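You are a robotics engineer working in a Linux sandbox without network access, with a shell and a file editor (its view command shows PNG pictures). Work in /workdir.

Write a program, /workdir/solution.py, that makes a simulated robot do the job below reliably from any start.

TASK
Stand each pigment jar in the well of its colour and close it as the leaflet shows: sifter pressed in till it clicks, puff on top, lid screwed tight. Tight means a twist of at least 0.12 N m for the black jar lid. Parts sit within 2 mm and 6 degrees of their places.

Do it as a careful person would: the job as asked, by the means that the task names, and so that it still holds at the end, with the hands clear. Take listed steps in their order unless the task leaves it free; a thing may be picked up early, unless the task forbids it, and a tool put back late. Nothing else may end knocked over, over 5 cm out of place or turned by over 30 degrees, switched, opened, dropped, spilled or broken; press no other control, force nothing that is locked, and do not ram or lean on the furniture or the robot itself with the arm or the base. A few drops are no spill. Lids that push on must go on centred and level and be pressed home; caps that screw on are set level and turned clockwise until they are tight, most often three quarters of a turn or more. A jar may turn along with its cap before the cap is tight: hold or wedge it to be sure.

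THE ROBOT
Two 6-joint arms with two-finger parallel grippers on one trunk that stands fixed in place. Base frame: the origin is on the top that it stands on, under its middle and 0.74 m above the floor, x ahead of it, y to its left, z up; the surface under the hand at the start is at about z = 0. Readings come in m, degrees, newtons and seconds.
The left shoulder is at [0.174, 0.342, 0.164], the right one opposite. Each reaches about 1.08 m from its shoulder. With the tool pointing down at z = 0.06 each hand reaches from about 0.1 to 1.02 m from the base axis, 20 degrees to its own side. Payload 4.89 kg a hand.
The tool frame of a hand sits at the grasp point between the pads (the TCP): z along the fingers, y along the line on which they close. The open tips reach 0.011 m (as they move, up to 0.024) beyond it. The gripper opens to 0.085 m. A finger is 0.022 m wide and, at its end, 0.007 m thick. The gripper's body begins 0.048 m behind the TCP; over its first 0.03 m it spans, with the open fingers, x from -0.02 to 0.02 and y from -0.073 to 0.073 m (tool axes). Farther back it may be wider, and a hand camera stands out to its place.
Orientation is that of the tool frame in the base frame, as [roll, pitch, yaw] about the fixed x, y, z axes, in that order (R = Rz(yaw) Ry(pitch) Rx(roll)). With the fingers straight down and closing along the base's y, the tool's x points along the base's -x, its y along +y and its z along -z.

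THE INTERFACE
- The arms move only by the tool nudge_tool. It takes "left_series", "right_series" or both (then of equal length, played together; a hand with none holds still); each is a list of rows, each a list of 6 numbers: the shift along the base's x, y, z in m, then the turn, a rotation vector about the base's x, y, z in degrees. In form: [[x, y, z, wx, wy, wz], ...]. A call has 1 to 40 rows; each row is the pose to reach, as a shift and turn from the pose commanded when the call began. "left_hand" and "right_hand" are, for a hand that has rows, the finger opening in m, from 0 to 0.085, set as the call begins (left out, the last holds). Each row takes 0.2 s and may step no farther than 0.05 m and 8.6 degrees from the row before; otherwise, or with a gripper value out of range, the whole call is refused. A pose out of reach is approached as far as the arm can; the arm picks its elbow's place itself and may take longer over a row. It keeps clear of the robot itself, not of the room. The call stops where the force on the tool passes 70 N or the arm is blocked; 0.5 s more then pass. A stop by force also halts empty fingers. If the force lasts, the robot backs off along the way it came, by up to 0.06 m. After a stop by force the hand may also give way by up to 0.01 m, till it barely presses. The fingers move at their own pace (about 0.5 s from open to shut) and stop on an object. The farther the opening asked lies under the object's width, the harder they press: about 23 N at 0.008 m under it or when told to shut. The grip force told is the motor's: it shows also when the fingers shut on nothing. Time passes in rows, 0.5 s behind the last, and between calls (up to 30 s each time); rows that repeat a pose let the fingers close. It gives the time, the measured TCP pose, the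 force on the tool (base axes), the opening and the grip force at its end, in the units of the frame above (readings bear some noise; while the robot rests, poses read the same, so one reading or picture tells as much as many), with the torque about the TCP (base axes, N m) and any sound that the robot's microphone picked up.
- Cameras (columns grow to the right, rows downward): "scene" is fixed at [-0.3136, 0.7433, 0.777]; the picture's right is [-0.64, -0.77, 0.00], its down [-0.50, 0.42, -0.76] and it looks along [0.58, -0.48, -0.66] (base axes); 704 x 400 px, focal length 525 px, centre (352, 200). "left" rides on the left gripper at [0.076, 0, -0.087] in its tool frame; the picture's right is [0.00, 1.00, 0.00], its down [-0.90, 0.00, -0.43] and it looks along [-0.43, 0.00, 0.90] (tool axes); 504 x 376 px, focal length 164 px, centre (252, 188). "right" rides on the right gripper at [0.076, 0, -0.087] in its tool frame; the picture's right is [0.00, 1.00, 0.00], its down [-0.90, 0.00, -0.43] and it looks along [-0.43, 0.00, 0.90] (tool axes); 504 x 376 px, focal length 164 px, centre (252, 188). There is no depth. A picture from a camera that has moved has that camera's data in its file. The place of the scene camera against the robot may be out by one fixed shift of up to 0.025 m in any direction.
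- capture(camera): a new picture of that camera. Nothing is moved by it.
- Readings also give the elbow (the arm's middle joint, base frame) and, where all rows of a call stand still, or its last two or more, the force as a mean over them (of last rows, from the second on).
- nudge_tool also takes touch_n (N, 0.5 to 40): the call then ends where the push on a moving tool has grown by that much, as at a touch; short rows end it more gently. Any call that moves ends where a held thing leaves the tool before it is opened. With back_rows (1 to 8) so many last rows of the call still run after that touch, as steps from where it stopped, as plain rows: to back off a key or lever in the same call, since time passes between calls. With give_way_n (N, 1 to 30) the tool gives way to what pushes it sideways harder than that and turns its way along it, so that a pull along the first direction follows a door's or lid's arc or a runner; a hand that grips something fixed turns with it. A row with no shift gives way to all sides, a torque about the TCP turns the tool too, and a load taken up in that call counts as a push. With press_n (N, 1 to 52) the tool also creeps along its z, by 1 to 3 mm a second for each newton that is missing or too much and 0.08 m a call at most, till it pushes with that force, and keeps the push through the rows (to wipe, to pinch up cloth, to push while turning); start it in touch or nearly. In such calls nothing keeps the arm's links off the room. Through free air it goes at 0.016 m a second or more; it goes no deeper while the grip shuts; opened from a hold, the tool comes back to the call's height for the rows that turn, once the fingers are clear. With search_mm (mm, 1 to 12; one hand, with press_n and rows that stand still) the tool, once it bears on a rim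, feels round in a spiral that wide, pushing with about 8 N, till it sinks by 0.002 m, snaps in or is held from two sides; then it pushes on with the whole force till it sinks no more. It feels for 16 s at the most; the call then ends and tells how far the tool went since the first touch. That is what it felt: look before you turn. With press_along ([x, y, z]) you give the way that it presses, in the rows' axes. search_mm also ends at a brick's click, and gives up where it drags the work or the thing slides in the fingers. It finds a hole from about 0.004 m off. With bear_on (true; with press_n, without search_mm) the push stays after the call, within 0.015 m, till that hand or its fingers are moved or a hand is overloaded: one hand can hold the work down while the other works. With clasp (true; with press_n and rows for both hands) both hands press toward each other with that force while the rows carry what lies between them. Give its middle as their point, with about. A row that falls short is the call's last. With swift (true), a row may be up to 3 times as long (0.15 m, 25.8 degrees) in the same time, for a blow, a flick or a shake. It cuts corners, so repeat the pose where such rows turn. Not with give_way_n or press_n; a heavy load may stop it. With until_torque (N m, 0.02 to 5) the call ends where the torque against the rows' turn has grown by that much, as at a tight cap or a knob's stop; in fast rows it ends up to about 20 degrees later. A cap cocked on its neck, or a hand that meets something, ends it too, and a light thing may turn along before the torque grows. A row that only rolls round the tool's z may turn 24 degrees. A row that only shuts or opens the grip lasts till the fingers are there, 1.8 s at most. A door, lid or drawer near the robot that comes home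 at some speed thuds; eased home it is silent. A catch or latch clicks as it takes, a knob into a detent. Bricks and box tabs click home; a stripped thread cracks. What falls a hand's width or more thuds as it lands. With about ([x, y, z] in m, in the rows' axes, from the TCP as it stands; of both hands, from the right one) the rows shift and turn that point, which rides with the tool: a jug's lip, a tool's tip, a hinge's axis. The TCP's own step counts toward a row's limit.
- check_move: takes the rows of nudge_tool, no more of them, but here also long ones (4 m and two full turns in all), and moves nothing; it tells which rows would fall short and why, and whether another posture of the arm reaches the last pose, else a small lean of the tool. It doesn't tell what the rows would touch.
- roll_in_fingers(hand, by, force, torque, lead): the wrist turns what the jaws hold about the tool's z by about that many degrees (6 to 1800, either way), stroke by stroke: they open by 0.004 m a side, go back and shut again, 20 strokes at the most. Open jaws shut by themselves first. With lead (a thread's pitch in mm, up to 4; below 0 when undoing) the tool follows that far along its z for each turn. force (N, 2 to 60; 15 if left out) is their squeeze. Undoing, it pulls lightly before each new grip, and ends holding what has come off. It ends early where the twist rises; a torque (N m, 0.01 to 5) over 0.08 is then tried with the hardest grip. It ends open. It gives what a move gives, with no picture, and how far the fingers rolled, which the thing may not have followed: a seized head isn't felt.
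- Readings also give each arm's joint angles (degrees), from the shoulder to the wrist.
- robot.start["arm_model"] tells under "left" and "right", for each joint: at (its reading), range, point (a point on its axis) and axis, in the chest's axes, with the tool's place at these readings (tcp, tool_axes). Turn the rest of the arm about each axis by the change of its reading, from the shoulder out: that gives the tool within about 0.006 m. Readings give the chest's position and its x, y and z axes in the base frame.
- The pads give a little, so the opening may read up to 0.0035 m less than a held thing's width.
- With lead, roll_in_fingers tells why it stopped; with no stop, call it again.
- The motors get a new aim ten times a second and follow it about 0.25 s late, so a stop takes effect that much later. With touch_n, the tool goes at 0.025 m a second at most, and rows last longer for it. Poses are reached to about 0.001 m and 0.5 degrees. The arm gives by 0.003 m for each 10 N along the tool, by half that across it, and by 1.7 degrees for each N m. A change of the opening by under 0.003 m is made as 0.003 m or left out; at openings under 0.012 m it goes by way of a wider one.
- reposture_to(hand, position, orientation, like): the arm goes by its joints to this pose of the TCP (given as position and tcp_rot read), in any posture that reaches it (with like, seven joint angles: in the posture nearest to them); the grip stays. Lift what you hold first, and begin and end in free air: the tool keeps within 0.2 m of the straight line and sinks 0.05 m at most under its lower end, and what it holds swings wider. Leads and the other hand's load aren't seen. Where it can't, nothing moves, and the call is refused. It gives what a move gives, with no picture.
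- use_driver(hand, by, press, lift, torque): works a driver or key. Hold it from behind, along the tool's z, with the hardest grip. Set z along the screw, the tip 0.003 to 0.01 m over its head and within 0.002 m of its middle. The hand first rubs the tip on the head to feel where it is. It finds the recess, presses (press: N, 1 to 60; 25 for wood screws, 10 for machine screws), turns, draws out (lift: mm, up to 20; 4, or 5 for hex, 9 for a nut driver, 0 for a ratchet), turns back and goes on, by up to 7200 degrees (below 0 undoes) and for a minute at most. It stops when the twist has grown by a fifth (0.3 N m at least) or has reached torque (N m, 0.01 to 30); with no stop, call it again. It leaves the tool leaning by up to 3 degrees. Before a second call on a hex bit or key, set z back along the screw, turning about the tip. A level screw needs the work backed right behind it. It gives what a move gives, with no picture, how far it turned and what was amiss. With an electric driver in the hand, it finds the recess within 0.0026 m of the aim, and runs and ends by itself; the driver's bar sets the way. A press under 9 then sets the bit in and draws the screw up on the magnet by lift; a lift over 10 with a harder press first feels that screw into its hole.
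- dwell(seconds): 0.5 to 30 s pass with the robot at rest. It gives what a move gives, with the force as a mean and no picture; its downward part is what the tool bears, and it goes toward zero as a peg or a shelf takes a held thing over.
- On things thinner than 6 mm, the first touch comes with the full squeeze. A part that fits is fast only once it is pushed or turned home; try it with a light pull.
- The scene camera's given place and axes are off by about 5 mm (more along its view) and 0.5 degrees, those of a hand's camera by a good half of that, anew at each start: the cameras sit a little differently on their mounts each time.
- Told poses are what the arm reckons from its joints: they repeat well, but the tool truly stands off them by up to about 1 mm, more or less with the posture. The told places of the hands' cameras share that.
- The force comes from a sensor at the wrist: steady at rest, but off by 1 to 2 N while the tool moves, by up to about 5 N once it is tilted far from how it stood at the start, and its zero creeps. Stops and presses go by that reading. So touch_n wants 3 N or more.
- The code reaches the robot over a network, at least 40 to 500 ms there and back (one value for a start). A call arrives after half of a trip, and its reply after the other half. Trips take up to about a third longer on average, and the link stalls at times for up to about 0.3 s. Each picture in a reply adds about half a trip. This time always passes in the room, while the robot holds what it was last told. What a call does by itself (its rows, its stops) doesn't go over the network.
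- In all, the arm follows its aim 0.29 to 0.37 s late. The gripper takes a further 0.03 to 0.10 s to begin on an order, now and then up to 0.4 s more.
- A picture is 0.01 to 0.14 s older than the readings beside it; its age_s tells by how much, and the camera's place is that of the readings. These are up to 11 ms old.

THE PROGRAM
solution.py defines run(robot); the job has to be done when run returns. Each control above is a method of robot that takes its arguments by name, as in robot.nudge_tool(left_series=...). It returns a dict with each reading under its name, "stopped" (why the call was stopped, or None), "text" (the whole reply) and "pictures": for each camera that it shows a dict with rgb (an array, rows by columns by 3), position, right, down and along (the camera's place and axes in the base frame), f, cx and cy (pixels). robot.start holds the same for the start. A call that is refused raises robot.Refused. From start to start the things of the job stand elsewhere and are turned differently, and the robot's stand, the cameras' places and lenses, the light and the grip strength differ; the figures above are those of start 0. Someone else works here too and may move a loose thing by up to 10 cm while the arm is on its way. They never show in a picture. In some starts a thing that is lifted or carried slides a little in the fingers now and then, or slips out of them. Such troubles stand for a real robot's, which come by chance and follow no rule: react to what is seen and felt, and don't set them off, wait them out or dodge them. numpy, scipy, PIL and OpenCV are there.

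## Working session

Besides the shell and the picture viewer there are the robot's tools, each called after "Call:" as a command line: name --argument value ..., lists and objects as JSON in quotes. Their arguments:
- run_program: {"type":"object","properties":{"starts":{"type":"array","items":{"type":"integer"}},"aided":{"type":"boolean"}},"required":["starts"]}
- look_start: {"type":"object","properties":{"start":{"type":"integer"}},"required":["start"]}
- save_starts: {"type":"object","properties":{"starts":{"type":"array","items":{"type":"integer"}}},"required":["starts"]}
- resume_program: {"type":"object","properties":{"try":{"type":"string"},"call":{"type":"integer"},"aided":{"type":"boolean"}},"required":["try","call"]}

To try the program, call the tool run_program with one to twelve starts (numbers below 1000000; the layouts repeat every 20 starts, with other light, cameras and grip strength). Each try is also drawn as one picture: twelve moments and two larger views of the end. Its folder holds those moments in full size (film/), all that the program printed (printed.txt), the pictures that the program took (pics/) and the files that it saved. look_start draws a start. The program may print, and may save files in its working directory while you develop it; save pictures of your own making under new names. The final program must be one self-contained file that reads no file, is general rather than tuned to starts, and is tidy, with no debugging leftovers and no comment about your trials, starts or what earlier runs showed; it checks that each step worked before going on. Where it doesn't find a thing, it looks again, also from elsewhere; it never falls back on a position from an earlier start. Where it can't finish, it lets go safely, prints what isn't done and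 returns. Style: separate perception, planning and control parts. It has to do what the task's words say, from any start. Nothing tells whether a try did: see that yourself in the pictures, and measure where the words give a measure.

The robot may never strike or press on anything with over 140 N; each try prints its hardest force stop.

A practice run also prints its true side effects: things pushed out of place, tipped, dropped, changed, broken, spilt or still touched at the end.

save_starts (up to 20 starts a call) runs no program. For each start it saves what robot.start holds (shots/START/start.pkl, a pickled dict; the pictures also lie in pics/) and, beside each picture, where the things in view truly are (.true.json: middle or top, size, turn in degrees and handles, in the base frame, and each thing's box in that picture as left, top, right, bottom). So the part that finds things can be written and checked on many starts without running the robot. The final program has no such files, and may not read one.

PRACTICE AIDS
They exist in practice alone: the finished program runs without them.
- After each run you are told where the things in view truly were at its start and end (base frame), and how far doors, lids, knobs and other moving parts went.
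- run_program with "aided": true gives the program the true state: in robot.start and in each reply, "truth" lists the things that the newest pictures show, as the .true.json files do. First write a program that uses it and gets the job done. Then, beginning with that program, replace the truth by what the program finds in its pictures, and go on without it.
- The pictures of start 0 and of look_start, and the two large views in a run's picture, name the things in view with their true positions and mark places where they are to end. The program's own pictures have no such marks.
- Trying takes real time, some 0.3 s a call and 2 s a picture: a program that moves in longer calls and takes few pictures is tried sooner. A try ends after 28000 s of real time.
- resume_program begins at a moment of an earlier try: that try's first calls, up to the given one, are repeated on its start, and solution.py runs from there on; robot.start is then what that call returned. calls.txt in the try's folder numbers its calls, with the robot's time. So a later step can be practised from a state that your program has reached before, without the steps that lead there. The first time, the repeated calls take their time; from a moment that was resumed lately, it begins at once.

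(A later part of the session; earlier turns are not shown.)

View /workdir/pics/m_scene0.png

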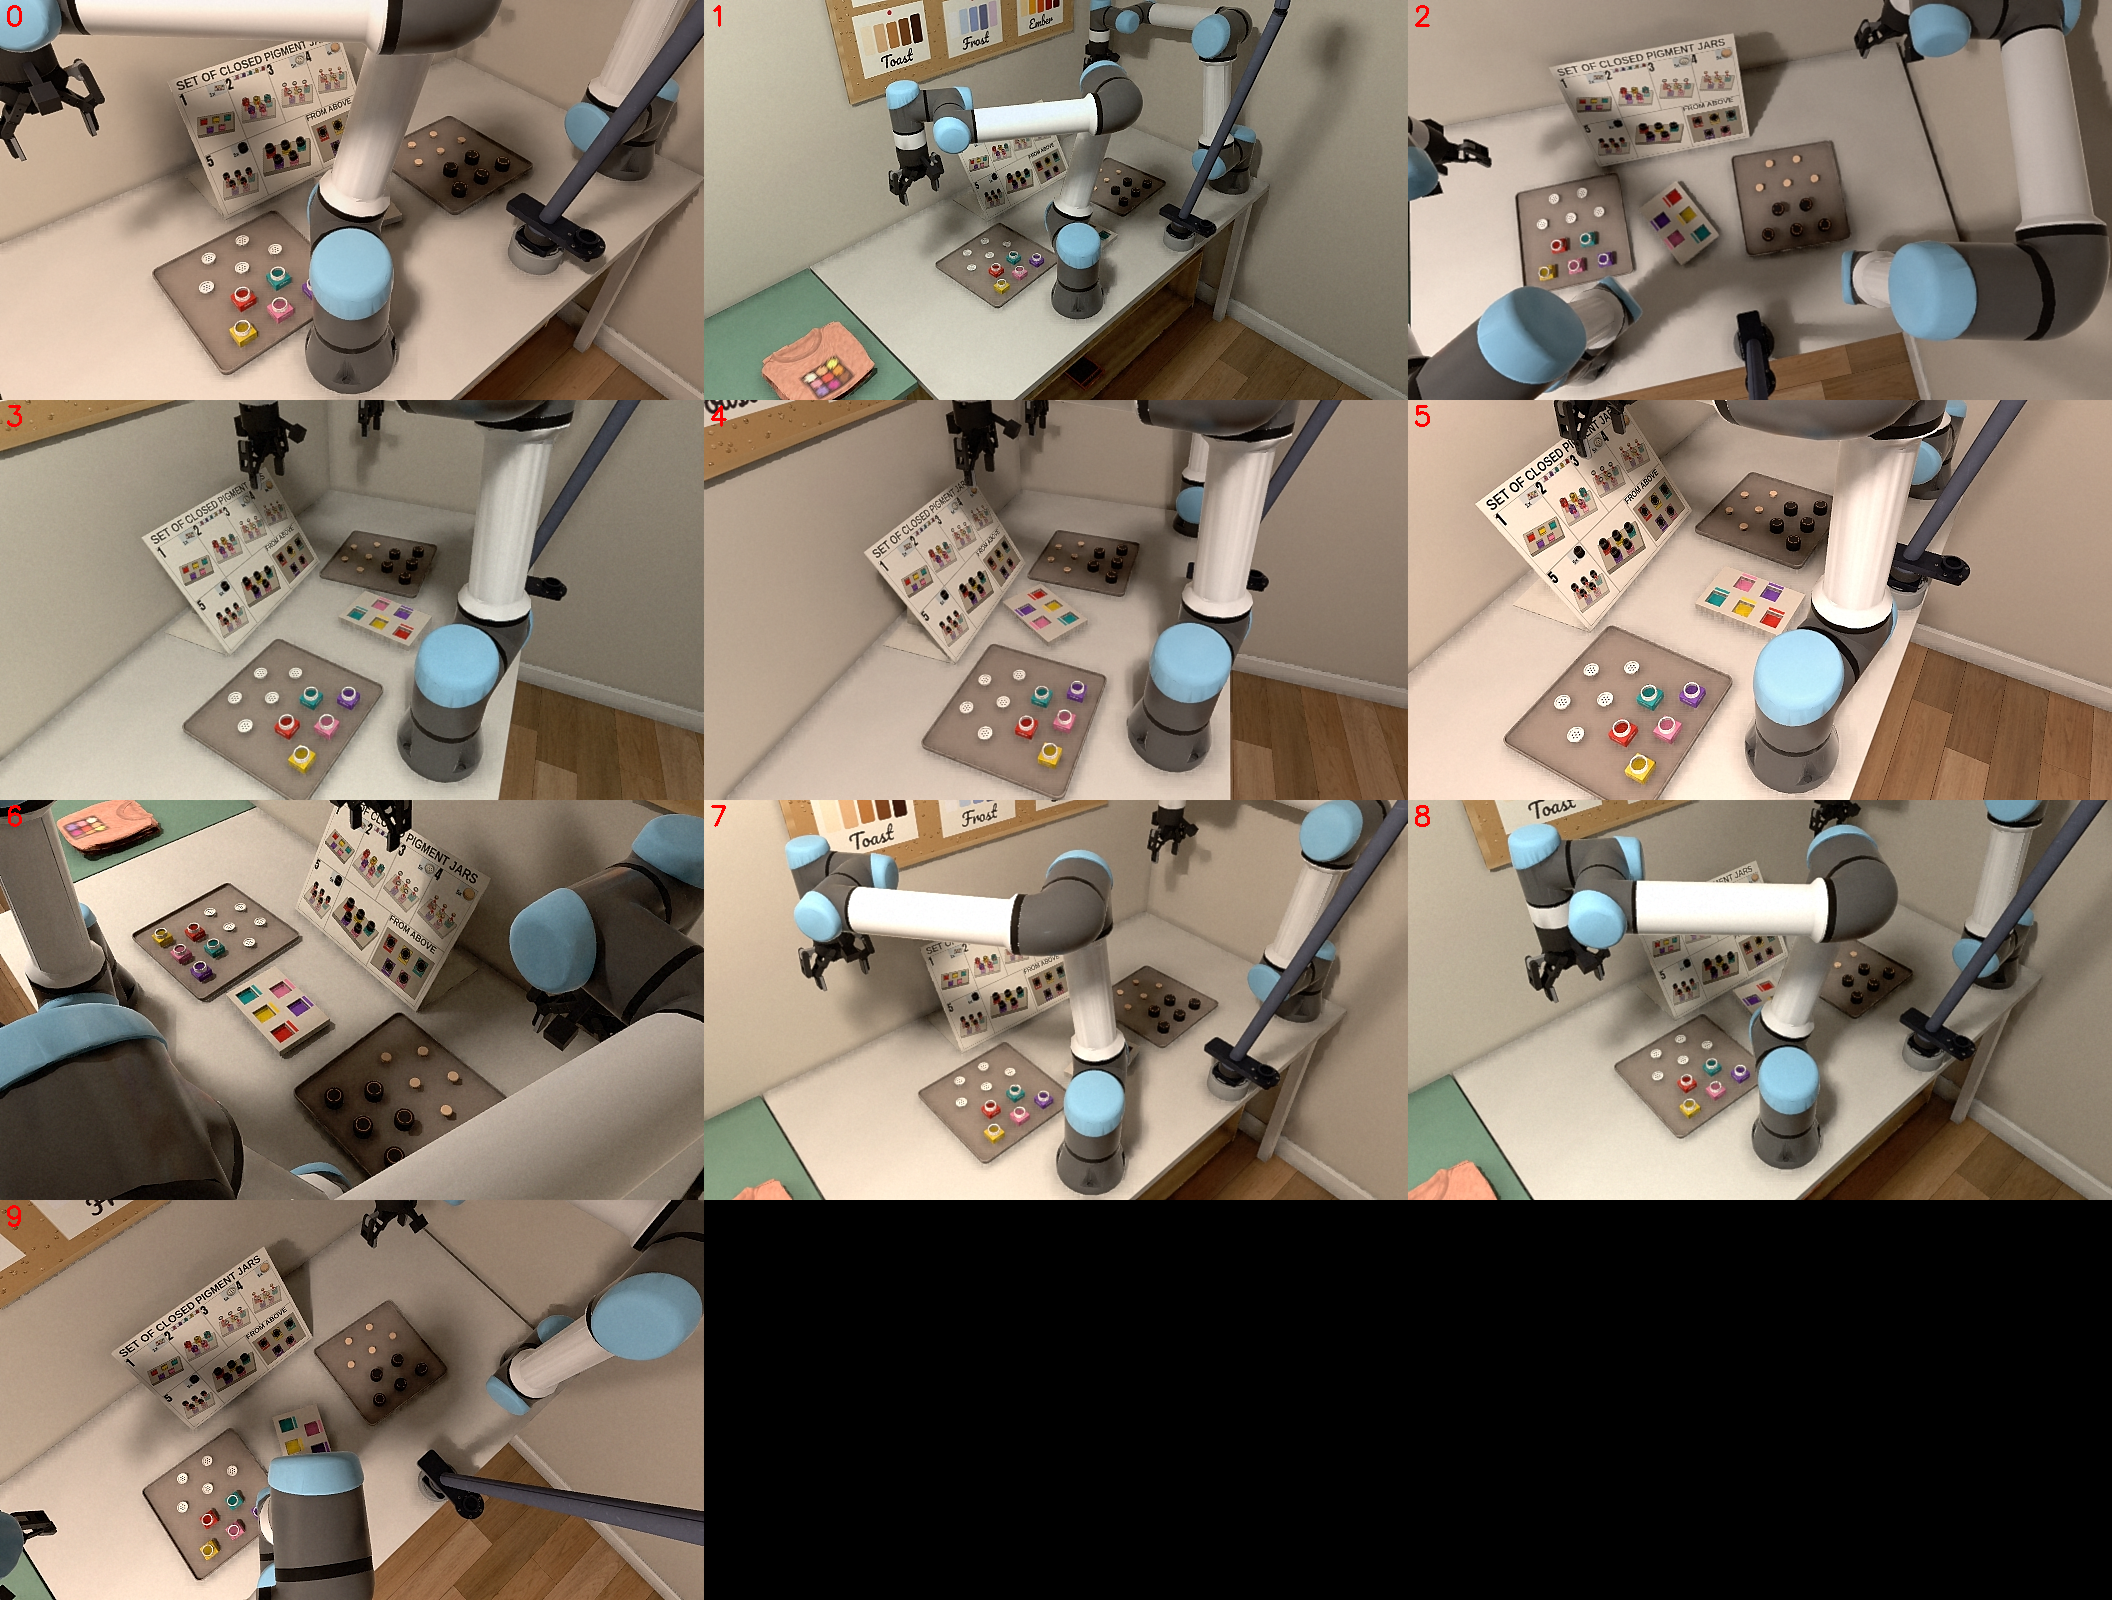

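```bash
mkdir -p /workdir/dev; cd /workdir; cat > dev/base.py <<'E'
import numpy as np, cv2, pickle, time
from scipy.spatial.transform import Rotation as Rot

def down(yaw, lean=0.0):
    return Rot.from_euler('z', yaw, degrees=True) * Rot.from_euler('y', lean, degrees=True) * Rot.from_euler('xyz', [180, 0, 180], degrees=True)

class H:
    def __init__(s, robot, side):
        s.r = robot; s.side = side
        s.last = robot.start
        s.p = np.array(robot.start[side + '_position']); s.R = Rot.from_euler('xyz', robot.start[side + '_tcp_rot'], degrees=True)
    def rows(s, p, R, step=0.045, ang=8):
        d = np.array(p) - s.p; w = (R * s.R.inv()).as_rotvec(degrees=True)
        n = max(1, int(np.ceil(max(np.linalg.norm(d) / step, np.linalg.norm(w) / ang))))
        return [list(map(float, np.r_[d, w] * (i + 1) / n)) for i in range(n)]
    def go(s, p, R=None, hand=None, step=0.045, **k):
        R = s.R if R is None else R
        rows = s.rows(p, R, step)
        a = {s.side + '_series': rows}
        if hand is not None: a[s.side + '_hand'] = hand
        o = s.r.nudge_tool(**a, **k)
        s.last = o
        if o['stopped'] or k:
            s.p = np.array(o[s.side + '_position'])
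        else:
            s.p = np.array(p, float)
        s.R = R
        print(s.side, 'go', np.round(p, 4), '->', o[s.side + '_position'], o[s.side + '_tcp_rot'], 'F', o[s.side + '_ft_force'], 'w', o[s.side + '_width'], o[s.side+'_joint angles'], o['stopped'], 't', o['t'])
        return o
    def check(s, p, R):
        d = np.array(p) - s.p; w = (R * s.R.inv()).as_rotvec(degrees=True)
        return s.r.check_move(**{s.side + '_series': [list(map(float, np.r_[d, w]))]})
E
cat dev/base.py > solution.py; cat >> solution.py <<'E'

def run(robot):
    L = H(robot, 'left'); R = H(robot, 'right')
    print([a for a in dir(robot) if not a.startswith('_')])
    print(robot.start.get('truth'))
    o = L.go([0.39, 0.45, 0.33], down(0))
    print(o.keys(), o['pictures'].keys()); print(o['text'])
    o = L.go([0.36, 0.3, 0.25], down(0, -25))
    c = robot.capture(camera='left'); print(c.keys(), c['text'])
    o = L.go([0.42, 0.27, 0.22], down(0, -35))
    c = robot.capture(camera='left')
    o = L.go([0.42, 0.12, 0.22], down(0, -35))
    c = robot.capture(camera='left')
    o = L.go([0.35, 0.17, 0.15], down(0))
    c = robot.capture(camera='left')
    o = L.go([0.35, 0.17, 0.06], down(0))
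    c = robot.capture(camera='left')
    o = L.go([0.35, 0.17, 0.15], down(0))
    for p in [(0.197,0.393),(0.197,0.468),(0.196,0.543),(0.258,0.506),(0.259,0.431),(0.35,-0.177),(0.221,-0.176)]:
        for yaw in (0,90,-90):
            print(p, yaw, L.check([*p,0.02], down(yaw))['text'])
E
```

```text
(no output)
```

Call:
run_program --starts '[0]' --aided true

```text
start 0: the program ran to its end; ended at 22 s after 33 calls; force stops 0; side effects: none; picture: runs/003_start0/film.png
truly, at the start (base frame, m): jar block middle [0.346, 0.17, 0.01], turned -15.0 degrees; red pigment jar middle [0.258, 0.506, 0.018], turned -90.0 degrees; sponge puff middle [0.351, -0.027, 0.012], turned -91.0 degrees; yellow pigment jar middle [0.196, 0.543, 0.018], turned -90.0 degrees; sponge puff middle [0.351, -0.102, 0.012], turned -91.0 degrees; teal pigment jar middle [0.259, 0.431, 0.018], turned -90.0 degrees; sponge puff middle [0.35, -0.177, 0.012], turned -91.0 degrees; purple pigment jar middle [0.197, 0.393, 0.018], turned -90.0 degrees; sponge puff middle [0.413, -0.065, 0.012], turned -91.0 degrees; pink pigment jar middle [0.197, 0.468, 0.018], turned -90.0 degrees; sponge puff middle [0.412, -0.14, 0.012], turned -91.0 degrees; white sifter middle [0.326, 0.544, 0.009], turned -90.0 degrees; black jar lid middle [0.221, -0.026, 0.015], turned -91.0 degrees; white sifter middle [0.327, 0.469, 0.009], turned -90.0 degrees; black jar lid middle [0.221, -0.101, 0.015], turned -91.0 degrees; white sifter middle [0.327, 0.394, 0.009], turned -90.0 degrees
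truly, at the end (base frame, m): jar block middle [0.273, 0.223, 0.01], turned -13.0 degrees; red pigment jar middle [0.258, 0.506, 0.018], turned -90.0 degrees; sponge puff middle [0.351, -0.027, 0.012], turned -91.0 degrees; yellow pigment jar middle [0.196, 0.543, 0.018], turned -90.0 degrees; sponge puff middle [0.351, -0.102, 0.012], turned -91.0 degrees; teal pigment jar middle [0.259, 0.431, 0.018], turned -90.0 degrees; sponge puff middle [0.35, -0.177, 0.012], turned -91.0 degrees; purple pigment jar middle [0.197, 0.393, 0.018], turned -90.0 degrees; sponge puff middle [0.413, -0.065, 0.012], turned -91.0 degrees; pink pigment jar middle [0.197, 0.468, 0.018], turned -90.0 degrees; sponge puff middle [0.412, -0.14, 0.012], turned -91.0 degrees; white sifter middle [0.326, 0.544, 0.009], turned -90.0 degrees; white sifter middle [0.327, 0.469, 0.009], turned -90.0 degrees; white sifter middle [0.327, 0.394, 0.009], turned -90.0 degrees; white sifter middle [0.388, 0.507, 0.009], turned -90.0 degrees; white sifter middle [0.389, 0.432, 0.009], turned -90.0 degrees
 fall short: row 1 (row 1: the arm would meet the robot's body; short by 0.14 m and 35.0 degrees; no clear posture reaches the last pose from here)
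(0.196, 0.543) 0 left hand would fall short: row 1 (row 1: the arm would meet the robot's body; short by 0.208 m and 0.0 degrees; no clear posture reaches the last pose from here; it does with the tool turned by [-11.0, 11.0, 0.0] degrees about the base axes)
(0.196, 0.543) 90 left hand would fall short: row 1 (row 1: the arm would meet the robot's body; short by 0.207 m and 44.0 degrees; no clear posture reaches the last pose from here; it does with the tool turned by [-30.0, 0.0, 0.0] degrees about the base axes)
(0.196, 0.543) -90 left hand would fall short: row 1 (row 1: the arm would meet the robot's body; short by 0.189 m and 40.0 degrees; no clear posture reaches the last pose from here; it does with the tool turned by [11.0, 11.0, 0.0] degrees about the base axes)
(0.258, 0.506) 0 left hand would fall short: row 1 (row 1: the arm would meet the robot's body; short by 0.102 m and 0.0 degrees; no clear posture reaches the last pose from here; it does with the tool turned by [-15.0, 0.0, 0.0] degrees about the base axes)
(0.258, 0.506) 90 left hand would fall short: row 1 (row 1: the arm would meet the robot's body; short by 0.102 m and 24.0 degrees; no clear posture reaches the last pose from here; it does with the tool turned by [-15.0, 0.0, 0.0] degrees about the base axes)
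(0.258, 0.506) -90 left hand would fall short: row 1 (row 1: the arm would meet the robot's body; short by 0.102 m and 24.0 degrees; no clear posture reaches the last pose from here; it does with the tool turned by [0.0, 15.0, 0.0] degrees about the base axes)
(0.259, 0.431) 0 left hand would fall short: row 1 (row 1: the arm would meet the robot's body; short by 0.075 m and 0.0 degrees; another posture of the arm reaches the last pose)
(0.259, 0.431) 90 left hand would fall short: row 1 (row 1: the arm would meet the robot's body; short by 0.074 m and 21.0 degrees; another posture of the arm reaches the last pose)
(0.259, 0.431) -90 left hand would fall short: row 1 (row 1: the arm would meet the robot's body; short by 0.074 m and 21.0 degrees; another posture of the arm reaches the last pose)
(0.35, -0.177) 0 every row is in reach
(0.35, -0.177) 90 every row is in reach
(0.35, -0.177) -90 every row is in reach
(0.221, -0.176) 0 every row is in reach
(0.221, -0.176) 90 every row is in reach
(0.221, -0.176) -90 every row is in reach
```

```bash
cd /workdir/runs/003_start0; ls . pics; head -c 6000 printed.txt | cut -c1-420 | head -50; cat calls.txt | head -14 | cut -c1-200
```

```text
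.:
calls.txt
film
film.png
pics
printed.txt
solution.py

pics:
000_left.json
000_left.png
000_right.json
000_right.png
000_scene.json
000_scene.png
003_left.json
003_left.png
006_left.json
006_left.png
008_left.json
008_left.png
010_left.json
010_left.png
013_left.json
013_left.png
['Refused', 'start']
[{'name': 'jar block', 'centre': [0.346, 0.17, 0.01], 'size': [0.19, 0.124, 0.019], 'yaw': -15.0, 'tilt': 0, 'foot_top_z': [0.0, 0.019]}, {'name': 'red pigment jar', 'centre': [0.258, 0.506, 0.018], 'size': [0.034, 0.034, 0.028], 'yaw': -90.0, 'tilt': 0, 'foot_top_z': [0.004, 0.032]}, {'name': 'sponge puff', 'centre': [0.351, -0.027, 0.012], 'size': [0.02, 0.02, 0.008], 'yaw': -91.0, 'tilt': 0, 'foot_top_z': [0.008, 
left go [0.39 0.45 0.33] -> [0.3896, 0.4496, 0.3298] [179.7, 0.0, -180.0] F [-0.1, 0.4, 0.6] w 0.0853 [-28.8, -26.3, 0.0, 112.4, 86.2, 90.2, -28.8] None t 1.9
dict_keys(['stopped', 'text', 't', 'left_position', 'left_tcp_rot', 'left_ft_force', 'left_torque', 'left_width', 'left_grip_force', 'left_joint angles', 'left_elbow', 'right_position', 'right_tcp_rot', 'right_ft_force', 'right_torque', 'right_width', 'right_grip_force', 'right_joint angles', 'right_elbow', "left joints allow a turn about the tool's z of", 'chest position', 'chest axes', 'truth', 'pictures']) dict_ke
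t: 1.9
left_position: [0.3896, 0.4496, 0.3298]
left_tcp_rot: [179.7, 0.0, -180.0]
left_ft_force: [-0.1, 0.4, 0.6]
left_torque: [-0.07, -0.01, 0.0]
left_width: 0.0853
left_grip_force: 0.0
left_joint angles: [-28.8, -26.3, 0.0, 112.4, 86.2, 90.2, -28.8]
left_elbow: [-0.1018, 0.323, 0.5451]
right_position: [0.5263, -0.3274, 0.2578]
right_tcp_rot: [180.0, 0.0, 180.0]
right_ft_force: [-0.1, 0.0, 0.1]
right_torque: [-0.01, -0.01, 0.0]
right_width: 0.0853
right_grip_force: 0.1
right_joint angles: [-5.1, -3.5, 0.0, 106.5, 103.1, 90.0, -5.1]
right_elbow: [0.035, -0.411, 0.5879]
left joints allow a turn about the tool's z of: [140.0, -200.0]
chest position: [0.0, 0.0001, 0.1642]
chest axes: [[1.0, 0.0, 0.0], [0.0, 1.0, 0.0], [0.0, 0.0, 1.0]]
left go [0.36 0.3  0.25] -> [0.3596, 0.2996, 0.2501] [-180.0, 25.1, 180.0] F [-1.3, 0.7, -0.6] w 0.0853 [-4.1, -43.4, 0.0, 140.2, 121.8, 88.2, -3.8] None t 3.9
dict_keys(['stopped', 'text', 'taken', 'truth', 'pictures']) taken
left go [0.42 0.27 0.22] -> [0.4199, 0.2697, 0.2198] [179.9, 34.8, 180.0] F [-1.6, 0.6, -0.1] w 0.0853 [4.3, -27.9, 0.0, 144.9, 151.7, 92.6, 3.5] None t 5.8
left go [0.42 0.12 0.22] -> [0.42, 0.1197, 0.2193] [179.8, 35.0, -180.0] F [-1.2, 0.8, -0.6] w 0.0853 [32.7, -8.6, 0.0, 132.3, 154.0, 108.3, 27.8] None t 8.1
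left go [0.35 0.17 0.15] -> [0.3501, 0.1696, 0.1503] [179.9, 0.0, 179.9] F [0.2, 0.1, 0.7] w 0.0853 [20.4, -11.5, 0.0, 130.2, 118.7, 90.0, 20.3] None t 10.7
left go [0.35 0.17 0.06] -> [0.3494, 0.1697, 0.0599] [179.8, -0.2, 179.9] F [0.6, 0.4, 0.6] w 0.0853 [20.5, -1.1, 0.0, 138.0, 136.7, 90.1, 20.4] None t 12.6
left go [0.35 0.17 0.15] -> [0.35, 0.1698, 0.1496] [179.9, 0.1, 179.9] F [0.4, 0.2, -0.4] w 0.0853 [20.4, -11.5, 0.0, 130.3, 118.8, 90.1, 20.3] None t 14.5
(0.197, 0.393) 0 left hand would fall short: row 1 (row 1: the arm would meet the robot's body; short by 0.118 m and 0.0 degrees; no clear posture reaches the last pose from here; it does with the tool turned by [0.0, 30.0, 0.0] degrees about the base axes)
(0.197, 0.393) 90 left hand would fall short: row 1 (row 1: the arm would meet the robot's body; short by 0.099 m and 30.0 degrees; no clear posture reaches the last pose from here)
(0.197, 0.393) -90 left hand would fall short: row 1 (row 1: the arm would meet the robot's body; short by 0.099 m and 30.0 degrees; no clear posture reaches the last pose from here)
(0.197, 0.468) 0 left hand would fall short: row 1 (row 1: the arm would meet the robot's body; short by 0.166 m and 0.0 degrees; no clear posture reaches the last pose from here; it does with the tool turned by [-21.0, 21.0, 0.0] degrees about the base axes)
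(0.197, 0.468) 90 left hand would fall short: row 1 (row 1: the arm would meet the robot's body; short by 0.144 m and 36.0 degrees; no clear posture reaches the last pose from here)
(0.197, 0.468) -90 left hand would fall short: row 1 (row 1: the arm would meet the robot's body; short by 0.14 m and 35.0 degrees; no clear posture reaches the last pose from here)
(0.196, 0.543) 0 left hand would fall short: row 1 (row 1: the a
1 1.9 s nudge_tool
2 3.9 s nudge_tool
3 4.2 s capture
4 5.8 s nudge_tool
5 6.1 s capture
6 8.1 s nudge_tool
7 8.5 s capture
8 10.7 s nudge_tool
9 11.0 s capture
10 12.6 s nudge_tool
11 12.9 s capture
12 14.5 s nudge_tool
13 14.8 s check_move
14 15.2 s check_move
```

View /workdir/runs/003_start0/film.png

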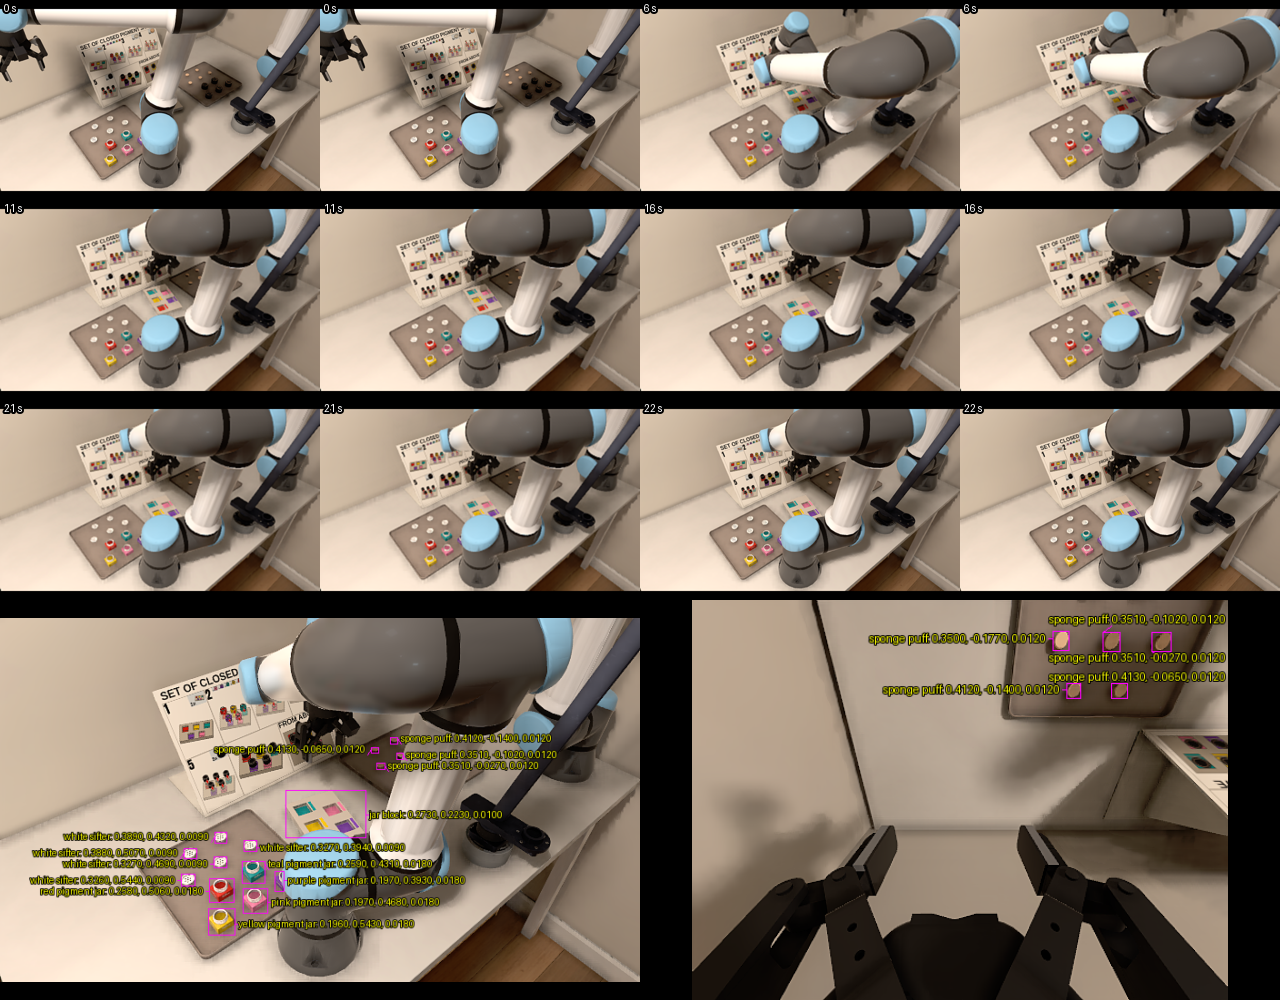

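```bash
cd /workdir; cat > dev/mont.py <<'E'
import sys, cv2, numpy as np, os
# usage: mont.py out cols scale [crop=x0,y0,x1,y1] [rot] files...
out, cols, sc = sys.argv[1], int(sys.argv[2]), float(sys.argv[3])
fs = sys.argv[4:]; crop=None; rot=False
if fs[0].startswith('crop='): crop=list(map(int,fs[0][5:].split(','))); fs=fs[1:]
if fs[0]=='rot': rot=True; fs=fs[1:]
ims=[]
for f in fs:
    im=cv2.imread(f)
    if crop: im=im[crop[1]:crop[3],crop[0]:crop[2]]
    if rot: im=im[::-1,::-1]
    im=cv2.resize(im,None,fx=sc,fy=sc,interpolation=cv2.INTER_CUBIC if sc>=1 else cv2.INTER_AREA)
    cv2.putText(im,os.path.basename(f)[:-4],(3,14),0,0.5,(0,255,0),1)
    ims.append(im)
h=max(i.shape[0] for i in ims); w=max(i.shape[1] for i in ims)
ims=[cv2.copyMakeBorder(i,0,h-i.shape[0],0,w-i.shape[1],0) for i in ims]
while len(ims)%cols: ims.append(ims[0]*0)
cv2.imwrite(out,np.vstack([np.hstack(ims[i:i+cols]) for i in range(0,len(ims),cols)]))
E
P=runs/003_start0/pics; python3 dev/mont.py pics/a.png 2 1.5 rot $P/006_left.png $P/008_left.png $P/010_left.png $P/013_left.png
```

```text
(no output)
```

View /workdir/pics/a.png

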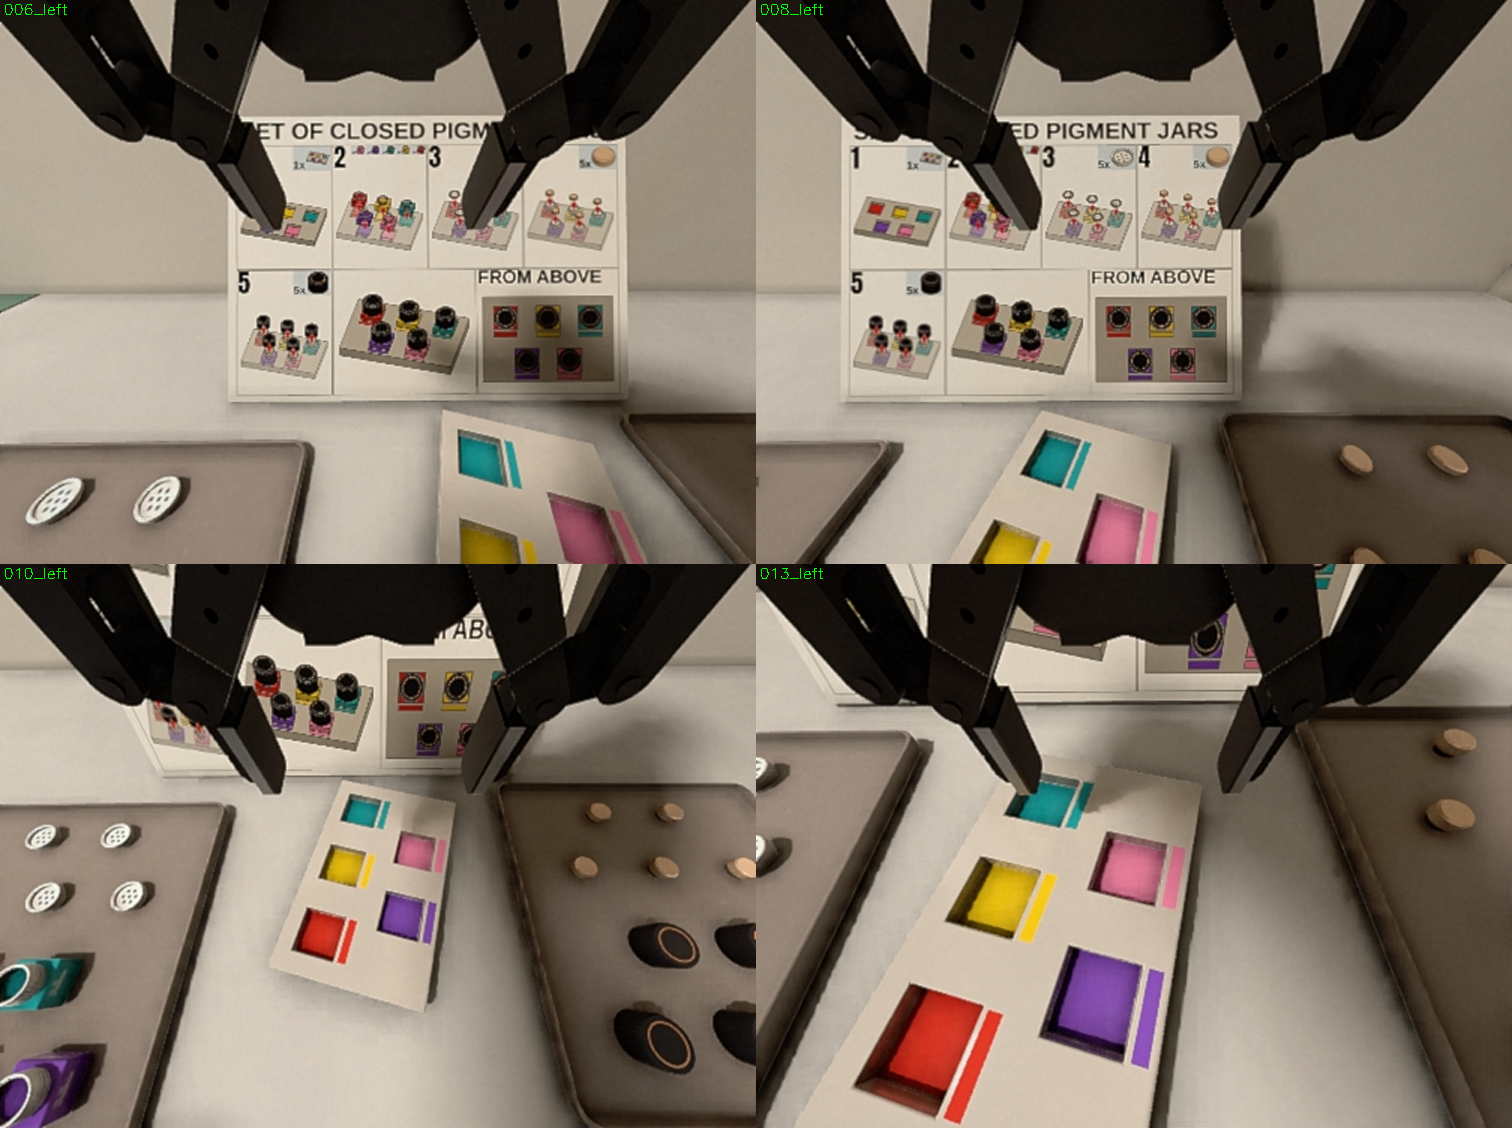

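```bash
cd /workdir; cat dev/base.py > solution.py; cat >> solution.py <<'E'

def short(t):
    if 'every row' in t: return 'ok'
    return 'B' if 'body' in t else 'x'
def run(robot):
    L = H(robot, 'left'); R = H(robot, 'right')
    cap = lambda c='left': robot.capture(camera=c)
    L.go([0.39, 0.45, 0.30], down(0))
    L.go([0.36, 0.45, 0.15], down(0, 25)); cap()
    for p in [(0.197,0.393),(0.197,0.468),(0.196,0.543),(0.258,0.506),(0.259,0.431),(0.327,0.394),(0.326,0.544),(0.2,0.282),(0.2,0.357),(0.25,0.39),(0.25,0.46),(0.25,0.54)]:
        s = ''
        for yaw in (-90, -45, 0, 45, 90):
            s += ' | %d:' % yaw
            for lean in (0, 10, 20, 30, 40):
                s += ' ' + short(L.check([*p,0.035], down(yaw, lean))['text'])
        print(p, s)
    L.go([0.27, 0.47, 0.07], down(0, 30)); cap()
    L.go([0.33, 0.47, 0.05], down(0, 25)); cap()
    L.go([0.38, 0.45, 0.05], down(0, 0)); cap()
    L.go([0.38, 0.45, 0.12], down(0, 0))
    L.go([0.38, 0.45, 0.12], down(180, 0)) if False else None
    R.go([0.40, -0.25, 0.2], down(0, 0))
    R.go([0.35, -0.10, 0.05], down(0, 0)); cap('right')
    R.go([0.35, -0.10, 0.05], down(0, -20)); cap('right')
    R.go([0.35, -0.10, 0.09], down(0, 0));
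    R.go([0.25, -0.08, 0.06], down(0, 0)); cap('right')
    R.go([0.25, -0.08, 0.06], down(0, 25)); cap('right')
E
```

```text
(no output)
```

Call:
run_program --starts '[0]'

```text
start 0: the program ran to its end; ended at 132 s after 320 calls; force stops 0; side effects: none; picture: runs/004_start0/film.png
truly, at the start (base frame, m): jar block middle [0.346, 0.17, 0.01], turned -15.0 degrees; red pigment jar middle [0.258, 0.506, 0.018], turned -90.0 degrees; sponge puff middle [0.351, -0.027, 0.012], turned -91.0 degrees; yellow pigment jar middle [0.196, 0.543, 0.018], turned -90.0 degrees; sponge puff middle [0.351, -0.102, 0.012], turned -91.0 degrees; teal pigment jar middle [0.259, 0.431, 0.018], turned -90.0 degrees; sponge puff middle [0.35, -0.177, 0.012], turned -91.0 degrees; purple pigment jar middle [0.197, 0.393, 0.018], turned -90.0 degrees; sponge puff middle [0.413, -0.065, 0.012], turned -91.0 degrees; pink pigment jar middle [0.197, 0.468, 0.018], turned -90.0 degrees; sponge puff middle [0.412, -0.14, 0.012], turned -91.0 degrees; white sifter middle [0.326, 0.544, 0.009], turned -90.0 degrees; black jar lid middle [0.221, -0.026, 0.015], turned -91.0 degrees; white sifter middle [0.327, 0.469, 0.009], turned -90.0 degrees; black jar lid middle [0.221, -0.101, 0.015], turned -91.0 degrees; white sifter middle [0.327, 0.394, 0.009], turned -90.0 degrees
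truly, at the end (base frame, m): jar block middle [0.346, 0.17, 0.01], turned -15.0 degrees; red pigment jar middle [0.258, 0.506, 0.018], turned -90.0 degrees; yellow pigment jar middle [0.196, 0.543, 0.018], turned -90.0 degrees; teal pigment jar middle [0.259, 0.431, 0.018], turned -90.0 degrees; purple pigment jar middle [0.197, 0.393, 0.018], turned -90.0 degrees; pink pigment jar middle [0.197, 0.468, 0.018], turned -90.0 degrees; white sifter middle [0.326, 0.544, 0.009], turned -90.0 degrees; black jar lid middle [0.221, -0.026, 0.015], turned -91.0 degrees; white sifter middle [0.327, 0.469, 0.009], turned -90.0 degrees; black jar lid middle [0.221, -0.101, 0.015], turned -91.0 degrees; white sifter middle [0.327, 0.394, 0.009], turned -90.0 degrees; black jar lid middle [0.22, -0.176, 0.015], turned -91.0 degrees; white sifter middle [0.388, 0.507, 0.009], turned -90.0 degrees; black jar lid middle [0.283, -0.064, 0.015], turned -91.0 degrees; white sifter middle [0.389, 0.432, 0.009], turned -90.0 degrees; black jar lid middle [0.282, -0.139, 0.015], turned -91.0 degrees
31)  | -90: B B B B B | -45: B B ok ok ok | 0: B ok ok ok ok | 45: B B ok ok ok | 90: B B B B B
(0.327, 0.394)  | -90: ok ok ok ok ok | -45: ok ok ok ok ok | 0: ok ok ok ok ok | 45: ok ok ok ok ok | 90: ok ok ok ok ok
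(0.326, 0.544)  | -90: ok ok ok ok B | -45: ok ok ok ok ok | 0: ok ok ok ok ok | 45: ok ok ok ok ok | 90: ok ok ok ok ok
(0.2, 0.282)  | -90: B B ok ok ok | -45: B ok ok ok ok | 0: B B ok ok ok | 45: B B B B B | 90: B B B B B
(0.2, 0.357)  | -90: B B B B ok | -45: B B ok ok ok | 0: B B B ok ok | 45: B B B B B | 90: B B B B B
(0.25, 0.39)  | -90: B B B B ok | -45: B B ok ok ok | 0: B ok ok ok ok | 45: B B B ok ok | 90: B B B B B
(0.25, 0.46)  | -90: B B B B B | -45: B B ok ok ok | 0: B ok ok ok ok | 45: B B ok ok ok | 90: B B B B B
(0.25, 0.54)  | -90: B B B B B | -45: B B ok ok ok | 0: B ok ok ok ok | 45: B ok ok ok ok | 90: B ok ok ok ok
left go [0.27 0.47 0.07] -> [0.2699, 0.4697, 0.0699] [-179.8, -29.9, 179.8] F [1.7, -0.2, 0.9] w 0.0853 [-32.3, -10.6, 0.0, 141.9, 105.2, 105.3, -28.8] None t 113.0
left go [0.33 0.47 0.05] -> [0.3303, 0.4697, 0.05] [-179.9, -25.2, 179.9] F [0.5, -0.4, 0.3] w 0.0853 [-28.5, -1.8, 0.0, 137.7, 113.4, 101.7, -26.3] None t 114.9
left go [0.38 0.45 0.05] -> [0.3798, 0.4498, 0.0507] [-180.0, 0.2, 179.9] F [-0.2, 0.3, -0.1] w 0.0853 [-30.0, -9.8, 0.0, 147.6, 137.9, 89.9, -30.2] None t 117.2
left go [0.38 0.45 0.12] -> [0.3799, 0.4499, 0.1201] [-180.0, 0.2, 179.9] F [0.1, -0.1, -0.6] w 0.0853 [-30.0, -20.0, 0.0, 140.9, 121.2, 89.9, -30.1] None t 119.2
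right go [ 0.4  -0.25  0.2 ] -> [0.3999, -0.2506, 0.1998] [-179.9, 0.2, -180.0] F [0.3, 0.1, -0.1] w 0.0853 [6.0, -15.5, 0.0, 125.2, 109.8, 90.1, 6.0] None t 121.0
right go [ 0.35 -0.1   0.05] -> [0.3499, -0.0999, 0.0494] [-179.7, 0.0, -180.0] F [0.3, 0.5, 0.4] w 0.0853 [29.9, 7.1, 0.0, 131.5, 138.5, 90.2, 29.9] None t 123.0
right go [ 0.35 -0.1   0.05] -> [0.3502, -0.1003, 0.0504] [-179.9, 20.1, 180.0] F [0.0, 0.2, -0.5] w 0.0853 [36.6, 7.9, 0.0, 141.0, 165.1, 101.9, 34.8] None t 125.2
right go [ 0.35 -0.1   0.09] -> [0.3494, -0.1002, 0.0895] [180.0, 0.0, -179.9] F [-0.3, 0.1, -0.7] w 0.0853 [29.8, 1.9, 0.0, 129.1, 131.0, 90.0, 29.7] None t 127.2
right go [ 0.25 -0.08  0.06] -> [0.25, -0.0802, 0.0599] [-179.9, 0.2, -179.9] F [0.7, 0.4, -0.1] w 0.0853 [40.8, -0.1, 0.0, 137.3, 137.2, 90.2, 40.7] None t 128.8
right go [ 0.25 -0.08  0.06] -> [0.25, -0.0798, 0.0603] [-179.9, -24.9, -179.9] F [0.7, -0.3, 0.0] w 0.0853 [32.1, 6.9, 0.0, 126.6, 111.8, 77.2, 29.5] None t 131.1
```

```bash
cd /workdir; head -8 runs/004_start0/printed.txt | cut -c1-150; P=runs/004_start0/pics; ls $P | grep png | tr '\n' ' '; python3 dev/mont.py pics/a.png 2 1.8 crop=52,0,452,260 rot $(ls $P/*.png | tail -7 | grep -v '000_')
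```

```text
left go [0.39 0.45 0.3 ] -> [0.3894, 0.4496, 0.3001] [179.8, 0.0, -180.0] F [0.4, 0.7, 0.3] w 0.0853 [-28.9, -26.5, 0.0, 116.8, 90.4, 90.2, -28.8] Non
left go [0.36 0.45 0.15] -> [0.3597, 0.4495, 0.15] [179.9, -25.3, -179.8] F [1.1, -0.2, 0.4] w 0.0853 [-23.6, -8.2, 0.0, 124.9, 93.3, 99.8, -21.4] Non
(0.197, 0.393)  | -90: B B B B B | -45: B B B ok ok | 0: B B B ok ok | 45: B B B B B | 90: B B B B B
(0.197, 0.468)  | -90: B B B B B | -45: B B B B B | 0: B B B ok ok | 45: B B B B ok | 90: B B B B B
(0.196, 0.543)  | -90: B B B B B | -45: B B B B B | 0: B B ok ok ok | 45: B B ok ok ok | 90: B B B ok ok
(0.258, 0.506)  | -90: B B B B B | -45: B B ok ok ok | 0: B ok ok ok ok | 45: B ok ok ok ok | 90: B B ok ok ok
(0.259, 0.431)  | -90: B B B B B | -45: B B ok ok ok | 0: B ok ok ok ok | 45: B B ok ok ok | 90: B B B B B
(0.327, 0.394)  | -90: ok ok ok ok ok | -45: ok ok ok ok ok | 0: ok ok ok ok ok | 45: ok ok ok ok ok | 90: ok ok ok ok ok
000_left.png 000_right.png 000_scene.png 003_left.png 326_left.png 329_left.png 331_left.png 336_right.png 338_right.png 342_right.png 344_right.png 
```

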